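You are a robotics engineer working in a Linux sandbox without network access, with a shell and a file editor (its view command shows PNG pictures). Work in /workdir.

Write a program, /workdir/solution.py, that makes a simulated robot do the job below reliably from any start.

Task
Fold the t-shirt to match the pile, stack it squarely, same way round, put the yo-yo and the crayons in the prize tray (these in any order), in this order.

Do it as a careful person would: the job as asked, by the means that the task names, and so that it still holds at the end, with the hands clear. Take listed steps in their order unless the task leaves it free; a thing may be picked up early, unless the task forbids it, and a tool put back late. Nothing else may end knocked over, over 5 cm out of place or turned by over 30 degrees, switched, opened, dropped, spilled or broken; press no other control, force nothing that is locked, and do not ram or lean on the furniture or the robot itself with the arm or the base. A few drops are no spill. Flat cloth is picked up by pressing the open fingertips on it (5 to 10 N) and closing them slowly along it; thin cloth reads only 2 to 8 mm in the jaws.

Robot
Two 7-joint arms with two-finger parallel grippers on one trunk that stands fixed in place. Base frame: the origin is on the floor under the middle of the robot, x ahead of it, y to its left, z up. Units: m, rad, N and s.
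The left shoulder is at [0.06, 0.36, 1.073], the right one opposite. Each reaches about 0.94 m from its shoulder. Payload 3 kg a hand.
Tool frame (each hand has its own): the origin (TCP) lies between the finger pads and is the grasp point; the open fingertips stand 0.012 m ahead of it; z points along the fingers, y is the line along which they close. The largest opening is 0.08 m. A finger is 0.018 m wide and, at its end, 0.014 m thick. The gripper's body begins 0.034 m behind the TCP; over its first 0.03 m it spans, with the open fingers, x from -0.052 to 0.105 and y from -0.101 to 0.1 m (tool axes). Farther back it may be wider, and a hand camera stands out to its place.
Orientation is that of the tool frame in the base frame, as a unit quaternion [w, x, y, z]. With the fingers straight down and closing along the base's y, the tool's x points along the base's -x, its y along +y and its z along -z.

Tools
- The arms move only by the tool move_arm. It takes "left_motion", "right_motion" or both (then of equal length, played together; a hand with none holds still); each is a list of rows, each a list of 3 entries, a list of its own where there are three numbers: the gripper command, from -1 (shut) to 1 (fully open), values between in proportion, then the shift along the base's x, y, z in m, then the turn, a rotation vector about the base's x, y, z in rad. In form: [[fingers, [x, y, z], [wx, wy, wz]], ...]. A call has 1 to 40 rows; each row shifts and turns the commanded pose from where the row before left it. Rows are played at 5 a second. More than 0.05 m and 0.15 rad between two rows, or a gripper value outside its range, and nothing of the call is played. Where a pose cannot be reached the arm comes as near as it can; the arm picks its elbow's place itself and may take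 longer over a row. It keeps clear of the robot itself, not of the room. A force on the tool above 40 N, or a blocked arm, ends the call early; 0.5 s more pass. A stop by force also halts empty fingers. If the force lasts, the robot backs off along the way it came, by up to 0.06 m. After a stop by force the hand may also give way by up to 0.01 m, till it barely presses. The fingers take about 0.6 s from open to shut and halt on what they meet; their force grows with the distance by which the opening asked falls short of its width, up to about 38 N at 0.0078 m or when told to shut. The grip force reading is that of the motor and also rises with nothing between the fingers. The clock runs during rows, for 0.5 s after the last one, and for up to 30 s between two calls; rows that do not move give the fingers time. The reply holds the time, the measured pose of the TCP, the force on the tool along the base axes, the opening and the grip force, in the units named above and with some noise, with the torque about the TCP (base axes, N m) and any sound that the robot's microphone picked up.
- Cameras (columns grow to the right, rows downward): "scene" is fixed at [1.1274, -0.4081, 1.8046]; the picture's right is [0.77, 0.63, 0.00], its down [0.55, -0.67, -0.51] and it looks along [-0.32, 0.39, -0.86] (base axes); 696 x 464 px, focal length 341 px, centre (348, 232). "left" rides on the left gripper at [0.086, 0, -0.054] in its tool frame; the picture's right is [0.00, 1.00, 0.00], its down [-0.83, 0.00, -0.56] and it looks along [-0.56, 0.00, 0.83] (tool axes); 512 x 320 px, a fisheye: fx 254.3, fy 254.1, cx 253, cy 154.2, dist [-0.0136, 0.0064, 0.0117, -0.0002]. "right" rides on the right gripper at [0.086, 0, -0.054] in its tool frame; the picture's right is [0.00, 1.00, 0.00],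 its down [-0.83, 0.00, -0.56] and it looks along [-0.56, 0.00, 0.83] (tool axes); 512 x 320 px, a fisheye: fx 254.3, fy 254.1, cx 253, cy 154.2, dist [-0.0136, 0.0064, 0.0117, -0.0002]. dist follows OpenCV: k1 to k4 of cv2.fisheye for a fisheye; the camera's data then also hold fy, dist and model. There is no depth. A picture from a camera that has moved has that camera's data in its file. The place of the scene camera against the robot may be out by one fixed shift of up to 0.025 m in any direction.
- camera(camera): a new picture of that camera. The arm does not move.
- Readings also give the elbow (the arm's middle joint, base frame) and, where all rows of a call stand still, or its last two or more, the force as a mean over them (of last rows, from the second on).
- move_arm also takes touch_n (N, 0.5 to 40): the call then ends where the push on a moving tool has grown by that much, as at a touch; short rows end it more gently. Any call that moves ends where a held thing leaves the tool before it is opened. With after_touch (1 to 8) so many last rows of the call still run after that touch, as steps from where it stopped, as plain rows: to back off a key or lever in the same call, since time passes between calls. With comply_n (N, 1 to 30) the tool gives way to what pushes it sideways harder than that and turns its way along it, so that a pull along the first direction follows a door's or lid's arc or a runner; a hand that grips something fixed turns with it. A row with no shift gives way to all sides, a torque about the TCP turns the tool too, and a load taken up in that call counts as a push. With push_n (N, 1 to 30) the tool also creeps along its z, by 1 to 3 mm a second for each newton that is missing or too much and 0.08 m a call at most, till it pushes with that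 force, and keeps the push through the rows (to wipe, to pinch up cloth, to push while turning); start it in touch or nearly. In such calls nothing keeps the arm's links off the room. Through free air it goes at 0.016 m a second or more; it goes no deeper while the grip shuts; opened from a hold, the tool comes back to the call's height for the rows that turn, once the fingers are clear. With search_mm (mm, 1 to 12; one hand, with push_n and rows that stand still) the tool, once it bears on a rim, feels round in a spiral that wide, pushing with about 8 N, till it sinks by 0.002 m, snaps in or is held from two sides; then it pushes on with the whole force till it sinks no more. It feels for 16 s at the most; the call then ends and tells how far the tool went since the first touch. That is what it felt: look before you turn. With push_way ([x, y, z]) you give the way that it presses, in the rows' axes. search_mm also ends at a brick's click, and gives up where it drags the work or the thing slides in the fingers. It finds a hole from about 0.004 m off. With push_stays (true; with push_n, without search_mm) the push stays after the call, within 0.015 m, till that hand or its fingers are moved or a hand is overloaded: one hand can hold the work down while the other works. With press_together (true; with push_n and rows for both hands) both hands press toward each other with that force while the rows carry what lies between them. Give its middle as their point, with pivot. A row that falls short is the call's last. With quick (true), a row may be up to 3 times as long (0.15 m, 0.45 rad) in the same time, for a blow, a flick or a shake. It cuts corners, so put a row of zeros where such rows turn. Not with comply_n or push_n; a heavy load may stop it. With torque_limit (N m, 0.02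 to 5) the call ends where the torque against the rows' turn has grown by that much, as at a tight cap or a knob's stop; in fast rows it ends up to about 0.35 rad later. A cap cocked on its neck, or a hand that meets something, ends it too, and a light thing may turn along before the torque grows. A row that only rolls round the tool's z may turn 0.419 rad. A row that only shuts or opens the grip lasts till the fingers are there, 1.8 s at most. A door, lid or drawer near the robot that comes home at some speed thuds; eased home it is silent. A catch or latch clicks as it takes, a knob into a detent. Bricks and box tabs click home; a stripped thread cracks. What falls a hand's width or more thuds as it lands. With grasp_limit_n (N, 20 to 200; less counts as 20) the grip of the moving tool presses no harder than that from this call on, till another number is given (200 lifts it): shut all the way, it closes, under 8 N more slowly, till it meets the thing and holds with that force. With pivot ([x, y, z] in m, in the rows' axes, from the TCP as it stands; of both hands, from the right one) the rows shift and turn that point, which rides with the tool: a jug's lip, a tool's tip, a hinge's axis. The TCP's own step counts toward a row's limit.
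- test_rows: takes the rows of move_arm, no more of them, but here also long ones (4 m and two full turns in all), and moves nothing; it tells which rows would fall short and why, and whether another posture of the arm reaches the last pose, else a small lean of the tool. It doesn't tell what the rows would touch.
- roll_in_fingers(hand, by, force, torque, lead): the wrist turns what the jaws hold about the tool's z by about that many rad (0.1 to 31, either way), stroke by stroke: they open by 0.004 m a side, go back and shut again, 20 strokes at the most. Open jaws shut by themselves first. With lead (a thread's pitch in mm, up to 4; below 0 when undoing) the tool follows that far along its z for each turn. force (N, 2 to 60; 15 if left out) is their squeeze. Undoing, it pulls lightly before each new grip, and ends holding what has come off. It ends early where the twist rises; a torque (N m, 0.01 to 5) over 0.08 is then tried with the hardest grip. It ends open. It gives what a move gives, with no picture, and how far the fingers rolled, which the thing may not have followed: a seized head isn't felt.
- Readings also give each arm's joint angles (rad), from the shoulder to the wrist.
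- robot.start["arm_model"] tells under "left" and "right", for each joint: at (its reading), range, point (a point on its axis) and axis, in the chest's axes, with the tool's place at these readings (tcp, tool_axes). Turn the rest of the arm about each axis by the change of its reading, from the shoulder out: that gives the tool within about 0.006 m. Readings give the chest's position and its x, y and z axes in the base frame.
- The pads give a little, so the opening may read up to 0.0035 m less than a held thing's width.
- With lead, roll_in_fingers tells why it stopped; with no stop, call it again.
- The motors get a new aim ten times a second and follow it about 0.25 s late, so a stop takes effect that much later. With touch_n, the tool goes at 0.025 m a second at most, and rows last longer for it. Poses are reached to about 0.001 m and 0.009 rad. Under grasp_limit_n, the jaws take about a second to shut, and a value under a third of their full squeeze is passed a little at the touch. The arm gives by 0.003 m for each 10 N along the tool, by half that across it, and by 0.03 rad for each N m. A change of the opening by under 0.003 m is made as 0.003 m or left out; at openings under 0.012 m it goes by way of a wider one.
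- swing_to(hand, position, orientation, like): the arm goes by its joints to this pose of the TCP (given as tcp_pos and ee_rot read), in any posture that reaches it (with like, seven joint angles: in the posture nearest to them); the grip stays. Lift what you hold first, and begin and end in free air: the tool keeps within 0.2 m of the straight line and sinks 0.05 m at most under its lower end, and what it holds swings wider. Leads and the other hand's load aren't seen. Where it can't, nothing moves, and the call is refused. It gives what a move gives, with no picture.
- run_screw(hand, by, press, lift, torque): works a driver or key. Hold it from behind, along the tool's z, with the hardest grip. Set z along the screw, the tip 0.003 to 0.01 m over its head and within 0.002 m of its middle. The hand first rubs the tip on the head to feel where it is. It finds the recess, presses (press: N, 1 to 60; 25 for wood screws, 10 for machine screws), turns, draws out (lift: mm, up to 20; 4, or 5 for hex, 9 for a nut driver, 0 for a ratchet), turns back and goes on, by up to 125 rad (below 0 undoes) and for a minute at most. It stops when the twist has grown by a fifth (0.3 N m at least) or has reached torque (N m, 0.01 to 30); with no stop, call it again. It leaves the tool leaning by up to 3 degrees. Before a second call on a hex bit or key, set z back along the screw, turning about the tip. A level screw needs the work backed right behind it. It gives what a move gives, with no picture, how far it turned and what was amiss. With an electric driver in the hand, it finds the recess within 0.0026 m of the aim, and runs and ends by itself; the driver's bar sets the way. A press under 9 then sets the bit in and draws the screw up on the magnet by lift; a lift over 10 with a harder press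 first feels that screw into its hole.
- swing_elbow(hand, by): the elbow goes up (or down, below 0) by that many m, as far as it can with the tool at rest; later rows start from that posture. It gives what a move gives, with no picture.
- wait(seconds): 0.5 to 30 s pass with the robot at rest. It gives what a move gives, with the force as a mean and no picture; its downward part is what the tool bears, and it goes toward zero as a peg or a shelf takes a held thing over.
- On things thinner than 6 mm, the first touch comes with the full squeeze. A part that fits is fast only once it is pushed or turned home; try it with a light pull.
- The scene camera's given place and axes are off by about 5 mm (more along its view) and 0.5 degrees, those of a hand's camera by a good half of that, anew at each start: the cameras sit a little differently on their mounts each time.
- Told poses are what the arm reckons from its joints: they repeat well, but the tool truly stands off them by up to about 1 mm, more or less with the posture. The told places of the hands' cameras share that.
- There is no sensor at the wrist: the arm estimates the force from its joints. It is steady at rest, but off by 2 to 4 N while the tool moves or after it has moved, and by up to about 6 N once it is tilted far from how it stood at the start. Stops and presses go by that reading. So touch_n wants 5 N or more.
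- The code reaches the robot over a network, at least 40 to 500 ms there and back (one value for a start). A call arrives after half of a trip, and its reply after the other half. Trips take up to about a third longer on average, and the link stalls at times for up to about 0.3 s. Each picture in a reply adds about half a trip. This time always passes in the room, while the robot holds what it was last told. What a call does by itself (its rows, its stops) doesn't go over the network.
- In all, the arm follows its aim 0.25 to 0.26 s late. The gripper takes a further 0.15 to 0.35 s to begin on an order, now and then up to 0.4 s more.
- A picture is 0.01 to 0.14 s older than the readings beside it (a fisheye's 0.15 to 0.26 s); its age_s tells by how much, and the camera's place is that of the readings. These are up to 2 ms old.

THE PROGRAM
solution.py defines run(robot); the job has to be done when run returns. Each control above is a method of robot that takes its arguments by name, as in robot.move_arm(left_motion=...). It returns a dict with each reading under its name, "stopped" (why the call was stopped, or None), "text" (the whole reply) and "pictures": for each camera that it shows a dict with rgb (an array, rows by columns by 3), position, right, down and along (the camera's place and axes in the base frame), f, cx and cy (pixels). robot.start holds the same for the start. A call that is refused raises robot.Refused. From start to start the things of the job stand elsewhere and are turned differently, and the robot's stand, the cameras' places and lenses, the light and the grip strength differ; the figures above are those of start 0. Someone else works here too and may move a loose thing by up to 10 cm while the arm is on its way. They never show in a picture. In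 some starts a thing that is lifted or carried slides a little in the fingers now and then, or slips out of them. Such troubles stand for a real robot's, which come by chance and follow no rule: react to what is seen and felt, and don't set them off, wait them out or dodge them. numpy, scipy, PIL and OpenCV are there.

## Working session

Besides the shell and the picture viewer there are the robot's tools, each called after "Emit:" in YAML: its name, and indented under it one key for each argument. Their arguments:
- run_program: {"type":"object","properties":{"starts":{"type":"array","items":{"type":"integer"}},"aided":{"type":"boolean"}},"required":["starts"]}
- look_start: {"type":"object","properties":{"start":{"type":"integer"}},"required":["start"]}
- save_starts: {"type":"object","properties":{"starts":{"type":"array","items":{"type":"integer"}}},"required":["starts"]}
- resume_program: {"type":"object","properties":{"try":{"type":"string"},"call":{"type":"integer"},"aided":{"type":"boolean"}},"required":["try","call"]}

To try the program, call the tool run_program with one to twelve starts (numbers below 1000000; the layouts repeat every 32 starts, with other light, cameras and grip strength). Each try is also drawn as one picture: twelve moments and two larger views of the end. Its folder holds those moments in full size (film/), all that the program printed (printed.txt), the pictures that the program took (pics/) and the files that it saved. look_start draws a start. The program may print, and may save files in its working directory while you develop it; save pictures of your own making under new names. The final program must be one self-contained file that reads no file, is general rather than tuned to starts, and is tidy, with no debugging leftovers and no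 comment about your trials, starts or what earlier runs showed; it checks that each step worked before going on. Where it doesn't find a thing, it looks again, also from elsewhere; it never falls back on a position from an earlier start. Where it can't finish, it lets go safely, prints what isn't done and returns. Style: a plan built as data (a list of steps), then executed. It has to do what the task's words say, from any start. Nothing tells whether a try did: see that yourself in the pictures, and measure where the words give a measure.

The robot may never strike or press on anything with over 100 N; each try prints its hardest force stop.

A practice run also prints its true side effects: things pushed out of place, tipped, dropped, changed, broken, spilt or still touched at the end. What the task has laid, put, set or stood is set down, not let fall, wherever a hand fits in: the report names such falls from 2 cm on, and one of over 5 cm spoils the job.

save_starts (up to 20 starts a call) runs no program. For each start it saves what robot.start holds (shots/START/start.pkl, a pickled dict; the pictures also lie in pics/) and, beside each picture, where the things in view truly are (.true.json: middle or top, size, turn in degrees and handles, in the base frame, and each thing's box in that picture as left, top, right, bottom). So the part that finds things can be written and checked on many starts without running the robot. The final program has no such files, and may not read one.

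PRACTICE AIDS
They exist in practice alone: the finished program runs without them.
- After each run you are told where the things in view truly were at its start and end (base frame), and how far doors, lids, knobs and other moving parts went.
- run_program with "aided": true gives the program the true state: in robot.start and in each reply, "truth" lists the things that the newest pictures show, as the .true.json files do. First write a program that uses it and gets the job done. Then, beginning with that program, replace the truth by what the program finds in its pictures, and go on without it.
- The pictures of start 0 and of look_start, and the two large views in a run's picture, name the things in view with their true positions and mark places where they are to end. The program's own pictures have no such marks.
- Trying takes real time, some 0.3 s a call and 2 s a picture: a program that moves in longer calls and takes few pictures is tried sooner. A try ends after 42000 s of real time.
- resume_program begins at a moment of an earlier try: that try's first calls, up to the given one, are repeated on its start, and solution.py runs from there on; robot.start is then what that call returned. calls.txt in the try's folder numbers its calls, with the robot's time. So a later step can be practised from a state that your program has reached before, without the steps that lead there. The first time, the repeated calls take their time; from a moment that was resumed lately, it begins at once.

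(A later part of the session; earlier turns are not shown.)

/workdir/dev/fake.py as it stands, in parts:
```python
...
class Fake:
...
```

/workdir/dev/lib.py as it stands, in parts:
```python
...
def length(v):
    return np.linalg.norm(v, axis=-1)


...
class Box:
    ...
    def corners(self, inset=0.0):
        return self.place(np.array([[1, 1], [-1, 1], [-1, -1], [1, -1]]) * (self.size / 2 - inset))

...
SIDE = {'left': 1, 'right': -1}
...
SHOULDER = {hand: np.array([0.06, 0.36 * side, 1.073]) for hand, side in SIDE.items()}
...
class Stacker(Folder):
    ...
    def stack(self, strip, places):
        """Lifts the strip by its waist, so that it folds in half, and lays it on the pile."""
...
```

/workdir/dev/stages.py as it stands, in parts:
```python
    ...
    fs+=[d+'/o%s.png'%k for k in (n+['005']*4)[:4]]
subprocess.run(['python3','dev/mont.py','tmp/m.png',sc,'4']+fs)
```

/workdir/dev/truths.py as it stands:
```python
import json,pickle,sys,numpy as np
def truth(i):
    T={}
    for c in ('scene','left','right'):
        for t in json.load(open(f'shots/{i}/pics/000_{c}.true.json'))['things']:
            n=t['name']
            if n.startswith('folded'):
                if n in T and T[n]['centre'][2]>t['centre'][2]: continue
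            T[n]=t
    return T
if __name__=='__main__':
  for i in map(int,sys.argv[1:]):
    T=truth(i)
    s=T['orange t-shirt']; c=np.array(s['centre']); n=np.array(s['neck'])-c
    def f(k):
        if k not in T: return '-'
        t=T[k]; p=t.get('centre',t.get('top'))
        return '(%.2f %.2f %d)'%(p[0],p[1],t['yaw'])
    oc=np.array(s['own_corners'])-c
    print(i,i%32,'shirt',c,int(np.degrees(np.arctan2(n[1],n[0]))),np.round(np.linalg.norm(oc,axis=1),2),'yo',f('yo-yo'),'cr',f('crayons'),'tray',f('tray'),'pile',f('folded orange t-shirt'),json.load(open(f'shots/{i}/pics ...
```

```bash
cd /workdir; cat dev/fake.py dev/t_fake.py dev/ed.py dev/build.py
```

```text
"""kinematic stand-in with painted pictures and a geometric cloth, to catch coding errors and check planning on all stands"""
import numpy as np,pickle,cv2
from scipy.spatial.transform import Rotation as R
import lib
from lib import *
from truths import truth
COL={'table':(130,175,135),'cloth':(205,115,45),'yo-yo':(200,35,35),'crayons':(30,90,190),'tray':(110,50,170),'white':(225,225,225)}
MAT=np.stack(np.meshgrid(np.arange(-.47,.01,.003),np.arange(-.27,.27,.003)),-1).reshape(-1,2)
MAT=MAT[[cv2.pointPolygonTest(np.float32(PATTERN),p.tolist(),False)>0 for p in MAT]]
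PRINT=(np.abs(MAT-PRINT_MIDDLE)<[.035,.06]).all(1)
class Fake:
    class Refused(Exception): pass
    def __init__(s,start):
        s.start=pickle.load(open(f'/workdir/shots/{start}/start.pkl','rb')); s.d=dict(s.start); T=truth(start); rng=np.random.default_rng(start)
        P=lambda k:np.array(T[k].get('centre',T[k].get('top'))[:2]); A=lambda k:np.radians(T[k]['yaw']); F='folded orange t-shirt'; L='pizza box leaflet'; H='orange t-shirt'
        s.zt=T['yo-yo']['foot_top_z'][0]
        pairs=[(P(H),(-.135,.36)),(P('tray'),(.15,-.3))]+([(P(F),(-.16,-.33))] if F in T else [])+([(P(L),(.255,.33))]*3 if L in T else [])
        a,b=(np.array(x) for x in zip(*pairs)); ang=np.angle(((a-a.mean(0))@[1,1j]*np.conj((b-b.mean(0))@[1,1j])).sum())
        s.table=Box(a.mean(0)-turned(b.mean(0),ang),np.array([.7,1.2]),ang)
        s.th={'yo-yo':Box(P('yo-yo'),np.array([.054,.054]),0),'crayons':Box(P('crayons'),np.array([.092,.04]),A('crayons')),'tray':Box(P('tray'),np.array([.17,.12]),A('tray')),
              'pile':Box(P(F),np.array([.244,.215]),A(F)+np.pi/2) if F in T else Box(s.table.place([-.16,rng.uniform(-.38,-.28)]),np.array([.244,.215]),ang+rng.uniform(-.25,.25))}
        s.leaf=Box(s.table.place([.255,.33]),np.array([.193,.42]),ang)
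        while min(s.leaf.outside(s.th[k].corners()).min() for k in TOYS)<.03: s.leaf.centre=s.leaf.centre+.005*way(ang)
        tip=np.array(T[H]['own_corners'][3][:2]); s.xy=P(H)+turned(MAT-[-.2,0],0)*.25; k=length(MAT-SLEEVE)<.15
        s.xy[k]=tip+turned(MAT[k]-SLEEVE,bearing(tip-P(H))-1.45)*.7
        s.state='heap'; s.up=False; s.held={}; s.toy={}; s.top=0; s.events=[]; s.rel={}; s.side=1
    def floor(s,p): return s.zt+.041*(s.th['pile'].outside(p[:2])<0)
    def wait(s,seconds): return s.d
    def move_arm(s,touch_n=None,grasp_limit_n=None,**kw):
        d=s.d=dict(s.d,stopped=None,text=''); assert len({len(v) for v in kw.values()})==1
        for k,rows in kw.items():
            h=k[:-7]; p=np.array(d[h+'_tcp_pos']); r=R.from_quat(np.roll(d[h+'_ee_rot'],-1)); assert 1<=len(rows)<=40
            for g,dp,dr in rows:
                assert np.linalg.norm(dp)<=0.05 and np.linalg.norm(dr)<=0.15,(dp,dr)
                p=p+dp; r=R.from_rotvec(dr)*r
                if h in s.held: s.top=max(s.top,p[2]-s.zt)
                if touch_n==18:
                    b=s.th['pile']
                    if b.outside((p-dp)[:2])<.0105+.012*length(r.as_matrix()[:2,2]):
                        f=lambda q:p[:2]+turned(q-(p-dp)[:2],dr[2])
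                        if b.outside(s.xy.mean(0))<0: s.xy=f(s.xy)
                        b.centre=f(b.centre); b.angle+=dr[2]
                elif touch_n and p[2]<s.floor(p)+0.012: p[2]=s.floor(p)+0.012; d['stopped']='touch'; break
            yaw=bearing(r.as_matrix()[:,1]); w=(g+1)*.04
            if g==-1 and h not in s.held and h not in s.toy and grasp_limit_n:
                n=[n for n in TOYS if length(s.th[n].centre-p[:2])<.02]
                if n: s.toy[h]=(n[0],s.th[n[0]].angle-yaw)
                elif length(s.xy-p[:2]).min()<.01: s.held[h]=(p[:2],yaw)
                else: s.events.append('miss')
            if h in s.toy:
                n,a=s.toy[h]; s.th[n].centre=p[:2]; s.th[n].angle=a+yaw; w=max(w,s.th[n].size[1])
                if g>-1: del s.toy[h]; s.events.append('%s%s%.0f'%(n[0],h[0],1e3*(p[2]-s.zt)))
            if h in s.held:
                w=max(w,.003)
                if s.state=='heap' and s.top>.4 and p[2]<s.zt+.06:
                    u=unit(np.array(rows[len(rows)//2][1][:2])); m=turned(MAT-SLEEVE,-bearing(SLEEVE-HEM*[1,-1])); m[:,1]=np.clip(m[:,1],-.08,.08)
                    s.xy=p[:2]+turned(m*[.97,1]+[.02,0],bearing(u)); s.state='cone'; s.held[h]=(p[:2],yaw)
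                if g>-1: s.rel[h]=(*s.held.pop(h),p[:2],yaw)
            d[h+'_tcp_pos']=p.tolist(); d[h+'_ee_rot']=np.roll(r.as_quat(),1).tolist(); d[h+'_gripper_width']=w
        if s.rel and not s.held: s.released(list(s.rel.values())); s.rel={}; s.top=0
        d['clock']+=0.7+0.2*len(rows)
        return d
    def released(s,G):
        a=np.array([g[0] for g in G]); b=np.array([g[2] for g in G])
        if len(G)==1:
            if s.state=='bundle' and s.top>.2:
                u=unit(s.xy.mean(0)-a[0]); n=turned(u,np.pi/2); s.xy-=2*np.outer((s.xy-a[0])@n,n); s.up=True; s.state='turned'
            s.xy=b[0]+turned(s.xy-a[0],G[0][3]-G[0][1]); s.events.append('one')
        elif s.top<.2 and s.state!='turned':
            n=turned(unit(a[1]-a[0]),np.pi/2); n*=np.sign((s.xy.mean(0)-a[0])@n); e=np.minimum((s.xy-a[0])@n,0); s.xy-=2*np.outer(e,n); s.state={'flat':'side','side':'strip'}.get(s.state,s.state); s.events.append(s.state)
        else:
            src=s.xy
            if s.state in('cone','diag','flat'):
                a=np.array([MAT[(length(s.xy-q)+(0 if s.state=='cone' else s.under)).argmin()] for q in a]); src=MAT
            m=turned(src-a[0],-bearing(a[1]-a[0])); s.under=m[:,1]*np.sign(m[PRINT,1].mean())<-.01; ang=bearing(b[1]-b[0])
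            m[:,1]=(np.abs(m[:,1])-.015)*np.sign(turned(s.last-b[0],-ang)[1]); s.xy=b[0]+turned(m,ang)
            s.state={'cone':'diag','diag':'flat','strip':'turned'}.get(s.state,s.state); s.up=True; s.events.append(s.state)
        bad=[n for n,b in [*s.th.items(),('leaf',s.leaf)] if b.outside(s.xy).min()<-.008 and not(n=='pile' and s.state=='turned')]+['edge']*int(s.table.outside(s.xy).max()>.03)
        if bad: s.events[-1]+='!'+'+'.join(bad)
    def test_rows(s,**kw):
        for rows in kw.values():
            assert len(rows)<=40 and sum(np.linalg.norm(r[1]) for r in rows)<4 and sum(np.linalg.norm(r[2]) for r in rows)<12.5
        assert len({len(v) for v in kw.values()})==1
        T=[np.array(s.d[k[:-7]+'_tcp_pos'])+np.cumsum([r[1] for r in rows],0) for k,rows in kw.items()]; s.last=np.mean([t[-5,:2] for t in T],0)
        return {'text':'every row is in reach'}
    def camera(s,camera):
        shot=dict(s.start['pictures'][camera])
        if camera=='scene': return {'pictures':{'scene':shot}}
        M=R.from_quat(np.roll(s.d[camera+'_ee_rot'],-1)).as_matrix()
        shot.update(position=s.d[camera+'_tcp_pos']+M@CAMERA_PLACE,right=M[:,1],down=M@unit([-.83,0,-.56]),along=M@unit([-.56,0,.83]))
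        pic=Picture(shot); im=np.full((320,512,3),150,np.uint8); px=lambda p:np.int32(np.rint(np.stack(pic.pixels(p),-1)))
        def poly(c,z,k): cv2.fillPoly(im,[px(at_height(along_edges(c,.01),s.zt+z))],COL[k])
        poly(s.table.corners(),0,'table'); poly(s.leaf.corners(),0,'white')
        for n,b in reversed(s.th.items()):
            for z in np.linspace(0,HEIGHT.get(n,.041),4): poly(b.centre+.027*way(np.arange(16)*np.pi/8) if n=='yo-yo' else b.corners(),z,'cloth' if n=='pile' else n)
        b=s.th['pile']; poly(Box(b.place([-.035,0]),np.array([.07,.12]),b.angle).corners(),.041,'white')
        pts=np.c_[s.xy,s.zt+.004+.049*(b.outside(s.xy)<0)]
        for k,sel in (('cloth',slice(None)),('white',PRINT&s.up)):
            m=np.zeros((320,512),np.uint8); q=px(pts[sel]); q=q[(q>=0).all(1)&(q<[512,320]).all(1)]; m[q[:,1],q[:,0]]=1
            im[cv2.morphologyEx(m,cv2.MORPH_CLOSE,np.ones((5,5)))>0]=COL[k]
        im[255:,110:145]=im[255:,360:395]=225
        return {'pictures':{camera:dict(shot,rgb=im)}}
import sys,os,time,io,contextlib,traceback
sys.path.insert(0,'/workdir/dev')
import lib
from lib import *
from fake import Fake
from multiprocessing import Pool
def one(st):
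    os.chdir('/workdir'); r=Fake(st); d='tmp/f_start%d'%st; os.makedirs(d,exist_ok=True); os.chdir(d); t=time.time(); lib.LOG=open('log.txt','w'); out=io.StringIO()
    for f in os.listdir('.'):
        if f!='log.txt': os.remove(f)
    if len(sys.argv)>4: lib.pickle=type('P',(),{'dump':staticmethod(lambda *a:0)})
    try:
        with contextlib.redirect_stdout(out): run(r)
    except Exception: out.write(traceback.format_exc()[-700:])
    ok=[r.th['tray'].outside(r.th[n].centre)<-.02 for n in TOYS]; e=r.th['pile'].local(r.xy)
    return '%d %.0fs sim%.0f %s toys%s off%s %s'%(st,time.time()-t,r.d['clock'],' '.join(r.events),sum(ok),np.round((e.max(0)+e.min(0))/2,3),out.getvalue().strip().replace('\n','|'))
if __name__=='__main__':
    S=sorted(map(int,os.listdir('/workdir/shots'))) if sys.argv[1]=='all' else list(map(int,sys.argv[1:]))
    if sys.argv[1]=='all': sys.argv+=[0]*4
    cv2.setNumThreads(1)
    with Pool(2) as p:
        for l in p.imap(one,S): print(l,flush=True)
def sub(f,a,b):
    f='/workdir/'+f; s=open(f).read(); assert a in s,(f,a[:60]); open(f,'w').write(s.replace(a,b))
def between(f,a,b,new):
    f='/workdir/'+f; s=open(f).read(); i=s.index(a); j=s.index(b,i) if b else len(s); open(f,'w').write(s[:i]+new+s[j:])
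import glob,sys,re
# build.py [final] [extra files...]
args=sys.argv[1:]; final='final' in args; extra=[a for a in args if a.endswith('.py')]
src=''.join(open(f).read() for f in sorted(glob.glob('src/*.py'))+extra)
if final:
    src=''.join(l for l in src.splitlines(True) if not l.rstrip().endswith('#dbg'))
open('dev/lib.py' if 'lib' in args else 'solution.py','w').write(src.rstrip()+'\n')
```

```bash
cd /workdir; for s in 9 50 32; do echo == $s; awk '/found tray/{f=1} f' runs/018_start$s/log.txt | grep -vE "travel|p0[0-9][0-9]_" | sed 's/np.float64//g; s/array//g' | cut -c1-200 | head -32; done
```

```text
== 9
   found tray Box(centre=([ 0.707, -0.401]), size=([0.174, 0.123]), angle=(1.9655874546879324))
   found crayons Box(centre=([0.659, 0.439]), size=([0.095, 0.042]), angle=(0.10487693155824489))
plan ((0.009631612457785155), 'left', ([ 0.659,  0.439,  0.765,  0.105, -0.   , -0.   ]), ([ 0.66 , -0.08 ,  0.765,  0.164, -0.   , -0.   ]))
carry crayons left [ 0.659  0.439  0.765  0.105 -0.    -0.   ] [ 0.66  -0.08   0.765  0.164 -0.    -0.   ]
117 carry      t=315.6 r=3420 l [ 0.659  0.439  0.764  0.108 -0.006  0.004] F[-0.4, 0.0, 0.3] w79.6 g0  
   between 187 0
119 carry      t=318.5 r=3424 l [ 0.659  0.439  0.765  0.108 -0.006  0.006] F[-0.3, -0.1, 0.4] w39.6 g20  
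120 carry      t=324.8 r=3433 l [ 0.659 -0.079  0.807  0.162  0.002 -0.004] F[-0.1, -0.1, -0.4] w39.6 g20  
121 carry      t=329.0 r=3440 l [ 0.661 -0.081  0.765  0.162 -0.002 -0.004] F[-0.8, -0.4, 3.2] w39.6 g19  
122 carry      t=330.2 r=3442 l [ 0.661 -0.081  0.764  0.162 -0.002 -0.004] F[-1.0, 0.1, 1.3] w49.6 g0  
123 carry      t=331.3 r=3443 l [ 0.66  -0.081  0.823  0.162 -0.002 -0.004] F[-1.6, 0.2, 0.0] w49.6 g0  
   found tray Box(centre=([ 0.707, -0.402]), size=([0.174, 0.123]), angle=(1.9655874546879324))
   found crayons Box(centre=([ 0.66 , -0.082]), size=([0.095, 0.043]), angle=(0.16514867788729348))
plan ((0.011328987039002621), 'right', ([ 0.66 , -0.082,  0.765,  0.165, -0.   , -0.   ]), ([ 0.725, -0.45 ,  0.769,  0.421, -0.   , -0.   ]))
carry crayons right [ 0.66  -0.082  0.765  0.165 -0.    -0.   ] [ 0.725 -0.45   0.769  0.421 -0.    -0.   ]
129 carry      t=345.9 r=3460 r [ 0.661 -0.083  0.765  0.17  -0.003  0.006] F[-0.1, -1.4, 0.7] w80.0 g0  
   between 179 0
131 carry      t=348.7 r=3464 r [ 0.661 -0.082  0.765  0.17  -0.003  0.006] F[-0.1, -1.2, 0.7] w39.6 g18  
132 carry      t=354.9 r=3476 r [ 0.725 -0.449  0.811  0.413  0.01   0.   ] F[-0.4, 1.0, -1.9] w39.6 g18  
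133 carry      t=358.0 r=3481 r [ 0.726 -0.45   0.789  0.419  0.004 -0.001] F[0.5, -1.2, 0.3] w39.6 g18 stopped in row 13 (right hand): the force on the tool changed by as mu 
134 carry      t=364.3 r=3494 r [ 0.66  -0.083  0.805  0.166 -0.008  0.001] F[-0.2, -1.8, -1.3] w39.6 g18  
trouble something is in the way of the crayons
135 touch_down t=370.6 r=3505 r [ 0.66  -0.083  0.765  0.166 -0.004  0.004] F[0.7, 0.1, -0.5] w39.6 g18 stopped in row 28 (right hand): the force on the tool changed by as mu 
136 let_go     t=371.8 r=3507 r [ 0.66  -0.083  0.765  0.166 -0.004  0.002] F[0.7, 0.0, -0.4] w59.6 g0  
137 let_go     t=373.0 r=3508 r [ 0.66  -0.083  0.815  0.166 -0.004  0.002] F[-0.2, 0.1, -2.4] w59.6 g0  
   found tray Box(centre=([ 0.707, -0.402]), size=([0.174, 0.123]), angle=(1.9655874546879324))
   found crayons Box(centre=([ 0.66 , -0.085]), size=([0.095, 0.042]), angle=(0.16514867788729348))
plan ((0.011310446934514646), 'right', ([ 0.66 , -0.085,  0.765,  0.165, -0.   , -0.   ]), ([ 0.69 , -0.355,  0.769,  0.421, -0.   , -0.   ]))
carry crayons right [ 0.66  -0.085  0.765  0.165 -0.    -0.   ] [ 0.69  -0.355  0.769  0.421 -0.    -0.   ]
143 carry      t=386.1 r=3523 r [ 0.66  -0.084  0.764  0.164  0.002  0.002] F[-1.6, -0.4, -0.4] w79.6 g0  
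   between 171 0
145 carry      t=389.0 r=3526 r [ 0.66  -0.084  0.764  0.164  0.002  0.002] F[-1.6, -0.5, -0.2] w39.6 g19  
== 50
   found tray Box(centre=([ 0.839, -0.47 ]), size=([0.173, 0.125]), angle=(1.6092389156497575))
   found crayons Box(centre=([0.571, 0.355]), size=([0.096, 0.043]), angle=(1.4382448072292002))
plan ((0.011468756169895594), 'left', ([ 0.571,  0.355,  0.763, -1.703,  0.   ,  0.   ]), ([ 0.58 , -0.18 ,  0.763, -1.675,  0.   ,  0.   ]))
carry crayons left [ 0.571  0.355  0.763 -1.703  0.     0.   ] [ 0.58  -0.18   0.763 -1.675  0.     0.   ]
120 carry      t=311.2 r=3630 l [ 0.571  0.355  0.763 -1.702 -0.    -0.003] F[0.4, -0.5, 0.6] w80.0 g0  
   between 184 158
trouble the crayons is not between the fingers
   found tray Box(centre=([ 0.84 , -0.471]), size=([0.173, 0.125]), angle=(1.6115900125167282))
   found crayons Box(centre=([0.539, 0.282]), size=([0.096, 0.043]), angle=(1.4352685915529821))
   found crayons Box(centre=([0.539, 0.282]), size=([0.096, 0.043]), angle=(1.4352685915529821))
plan ((0.015108963703004392), 'right', ([0.539, 0.282, 0.763, 1.435, 0.027, 0.198]), ([ 0.84 , -0.52 ,  0.767,  0.044,  0.2  ,  0.009]))
carry crayons right [0.539 0.282 0.763 1.435 0.027 0.198] [ 0.84  -0.52   0.767  0.044  0.2    0.009]
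129 carry      t=331.7 r=3655 r [0.54  0.281 0.763 1.439 0.023 0.199] F[-0.8, -0.8, -0.1] w80.0 g0  
   between 201 4
131 carry      t=334.9 r=3659 r [0.541 0.281 0.763 1.439 0.024 0.197] F[-0.1, -0.8, 0.1] w39.5 g17  
132 carry      t=343.6 r=3674 r [ 0.841 -0.52   0.808  0.042  0.196  0.004] F[-0.4, -0.4, -1.1] w39.5 g16  
133 carry      t=346.5 r=3680 r [ 0.842 -0.52   0.788  0.044  0.198  0.004] F[-0.2, 0.2, 1.4] w39.5 g17 stopped in row 11 (right hand): the force on the tool changed by as mu 
134 carry      t=355.0 r=3695 r [0.536 0.282 0.805 1.434 0.029 0.201] F[0.2, -1.0, -1.2] w39.5 g17  
trouble something is in the way of the crayons
135 touch_down t=361.5 r=3705 r [0.537 0.283 0.763 1.434 0.028 0.2  ] F[-0.1, -0.6, 0.5] w39.5 g17 stopped in row 29 (right hand): the force on the tool changed by as mu 
136 let_go     t=362.5 r=3706 r [0.537 0.283 0.763 1.434 0.028 0.2  ] F[0.0, -0.5, 0.7] w59.5 g0  
137 let_go     t=363.7 r=3708 r [0.537 0.282 0.812 1.433 0.028 0.2  ] F[-0.1, 0.0, -0.5] w59.5 g0  
   found tray Box(centre=([ 0.841, -0.471]), size=([0.173, 0.125]), angle=(1.5971060426630879))
   found crayons Box(centre=([0.538, 0.284]), size=([0.096, 0.043]), angle=(1.4382448072292002))
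plan ((0.014914417846441885), 'right', ([0.538, 0.284, 0.763, 1.438, 0.026, 0.198]), ([ 0.84 , -0.42 ,  0.767,  0.044,  0.2  ,  0.009]))
carry crayons right [0.538 0.284 0.763 1.438 0.026 0.198] [ 0.84  -0.42   0.767  0.044  0.2    0.009]
143 carry      t=382.7 r=3727 r [0.537 0.284 0.763 1.441 0.026 0.198] F[-0.1, 1.3, 0.2] w79.5 g0  
   between 199 4
145 carry      t=385.9 r=3732 r [0.537 0.284 0.762 1.441 0.025 0.19 ] F[-0.1, 0.8, -0.3] w39.5 g22  
146 carry      t=394.7 r=3747 r [ 0.84  -0.421  0.808  0.044  0.202  0.012] F[0.1, 0.0, -1.2] w39.5 g22  
147 carry      t=397.7 r=3752 r [ 0.841 -0.42   0.788  0.046  0.202  0.015] F[-0.6, -0.1, 0.9] w39.5 g21 stopped in row 12 (right hand): the force on the tool changed by as mu 
148 carry      t=406.2 r=3766 r [0.536 0.285 0.804 1.43  0.033 0.201] F[0.0, -0.1, -0.6] w39.5 g21  
== 32
   found tray Box(centre=([ 0.661, -0.329]), size=([0.169, 0.119]), angle=(1.008874796268412))
   found crayons Box(centre=([0.625, 0.441]), size=([0.096, 0.042]), angle=(2.9441971562223026))
plan ((0.00635532927267884), 'left', ([ 0.625,  0.441,  0.755, -0.197, -0.   ,  0.   ]), ([ 0.54 , -0.14 ,  0.755, -0.153, -0.   ,  0.   ]))
carry crayons left [ 0.625  0.441  0.755 -0.197 -0.     0.   ] [ 0.54  -0.14   0.755 -0.153 -0.     0.   ]
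117 carry      t=307.2 r=3381 l [ 0.625  0.442  0.77  -0.196 -0.    -0.004] F[-1.1, -1.2, 2.2] w79.5 g0 stopped in row 14 (left hand): the force on the tool changed by as muc 
   between 199 196
trouble the crayons is not between the fingers
   found tray Box(centre=([ 0.661, -0.329]), size=([0.169, 0.119]), angle=(1.0074800322265103))
   found crayons Box(centre=([0.589, 0.405]), size=([0.096, 0.043]), angle=(2.958481952835324))
   found crayons Box(centre=([0.589, 0.404]), size=([0.096, 0.042]), angle=(2.9562447643616028))
plan ((0.006614196795993121), 'left', ([ 0.589,  0.404,  0.755, -0.185, -0.   ,  0.   ]), ([ 0.54 , -0.14 ,  0.755, -0.153, -0.   ,  0.   ]))
carry crayons left [ 0.589  0.404  0.755 -0.185 -0.     0.   ] [ 0.54  -0.14   0.755 -0.153 -0.     0.   ]
126 carry      t=324.5 r=3403 l [ 0.59   0.405  0.755 -0.182  0.004  0.004] F[0.5, 0.7, 0.5] w79.5 g0  
   between 185 5
128 carry      t=327.7 r=3408 l [ 0.589  0.405  0.755 -0.182  0.004  0.004] F[0.4, 0.6, 0.6] w39.6 g17  
129 carry      t=334.0 r=3419 l [ 0.54  -0.141  0.797 -0.156 -0.002 -0.002] F[-0.2, -0.4, 0.1] w39.6 g16  
130 carry      t=338.3 r=3425 l [ 0.541 -0.141  0.755 -0.144 -0.    -0.002] F[-0.9, 1.4, 3.4] w39.6 g17  
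131 carry      t=339.3 r=3426 l [ 0.541 -0.141  0.754 -0.144 -0.    -0.002] F[-0.6, 0.7, 2.3] w49.5 g0  
132 carry      t=340.7 r=3427 l [ 0.541 -0.14   0.814 -0.146  0.     0.006] F[1.4, 1.5, -0.1] w49.5 g0  
   found tray Box(centre=([ 0.661, -0.329]), size=([0.169, 0.119]), angle=(1.008874796268412))
   found crayons Box(centre=([ 0.536, -0.142]), size=([0.092, 0.041]), angle=(3.009041134024097))
plan ((0.014626874486696537), 'right', ([ 0.536, -0.142,  0.755, -0.133, -0.   ,  0.   ]), ([ 0.685, -0.285,  0.759, -0.512, -0.   ,  0.   ]))
carry crayons right [ 0.536 -0.142  0.755 -0.133 -0.     0.   ] [ 0.685 -0.285  0.759 -0.512 -0.     0.   ]
138 carry      t=355.9 r=3445 r [ 0.536 -0.142  0.755 -0.132 -0.    -0.004] F[0.6, -0.6, -0.2] w79.9 g0  
   between 179 9
140 carry      t=358.9 r=3451 r [ 0.536 -0.142  0.755 -0.132 -0.001  0.008] F[0.8, -0.2, -0.2] w39.6 g16  
141 carry      t=362.8 r=3459 r [ 0.685 -0.285  0.8   -0.514  0.    -0.006] F[0.0, 0.5, -0.9] w39.6 g17  
142 carry      t=367.1 r=3468 r [ 0.685 -0.285  0.761 -0.514  0.003  0.005] F[-0.7, -0.7, 1.8] w39.6 g17  
143 carry      t=368.1 r=3469 r [ 0.685 -0.285  0.761 -0.514  0.008 -0.   ] F[-0.1, -1.2, 2.1] w49.5 g0  
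144 carry      t=369.3 r=3471 r [ 0.684 -0.285  0.82  -0.514  0.005 -0.003] F[1.0, -0.5, -1.1] w49.5 g0  
   found tray Box(centre=([ 0.664, -0.324]), size=([0.169, 0.119]), angle=(1.0074800322265103))
   found crayons Box(centre=([ 0.686, -0.285]), size=([0.095, 0.041]), angle=(2.634494158315353))
```

```bash
cd /workdir; python3 dev/build.py lib; cat > dev/t_geo.py <<'E'
import sys; sys.path.insert(0,'/workdir/dev')
from lib import *
from fake import Fake
from truths import truth
S=list(map(int,sys.argv[1:]))
ims=[]
for st in S:
    f=Fake(st); im=np.full((300,440,3),255,np.uint8); px=lambda p:np.int32(np.stack([220-p[...,1]*200,280-p[...,0]*200],-1))
    for b,c in [(f.table,(0,160,0)),(f.leaf,(120,120,120)),(f.th['pile'],(0,120,255)),(f.th['tray'],(200,0,150)),(f.th['yo-yo'],(0,0,255)),(f.th['crayons'],(255,0,0))]: cv2.polylines(im,[px(b.corners())],True,c,2)
    cv2.circle(im,tuple(px(f.xy.mean(0)).tolist()),20,(0,120,255),1)
    for h in SIDE:
        for r in (.31,.78,.86): cv2.circle(im,tuple(px(SHOULDER[h]).tolist()),int(r*200),(0,0,0),1)
    cv2.putText(im,'%d tray %.3f pile %.2f %s'%(st,length(f.th['tray'].centre-SHOULDER['right'][:2]),length(f.th['pile'].centre-SHOULDER['right'][:2]),'' if 'folded orange t-shirt' in truth(st) else '?'),(4,14),0,.5,(0,0,200),1); ims.append(im)
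while len(ims)%4: ims.append(ims[0]*0)
cv2.imwrite('tmp/m.png',np.vstack([np.hstack(ims[i:i+4]) for i in range(0,len(ims),4)]))
E
python3 dev/t_geo.py 0 6 34 40 43 59 66 72 96 98 46 55 69 97 101 5; python3 - <<'E'
import sys; sys.path.insert(0,'/workdir/dev')
from lib import *
from fake import Fake
R=sorted((round(length(Fake(s).th['tray'].centre-SHOULDER['right'][:2]),3),s) for s in range(110))
print([(float(a),b) for a,b in R[-30:]])
E
```

```text
[(0.829, 35), (0.829, 67), (0.829, 99), (0.833, 40), (0.834, 14), (0.834, 78), (0.837, 104), (0.841, 34), (0.841, 66), (0.841, 98), (0.842, 21), (0.855, 27), (0.86, 52), (0.86, 75), (0.86, 84), (0.86, 107), (0.868, 11), (0.868, 43), (0.869, 31), (0.869, 95), (0.872, 6), (0.875, 88), (0.876, 37), (0.883, 55), (0.905, 0), (0.905, 96), (1.144, 97), (1.286, 5), (1.286, 101), (1.504, 69)]
```

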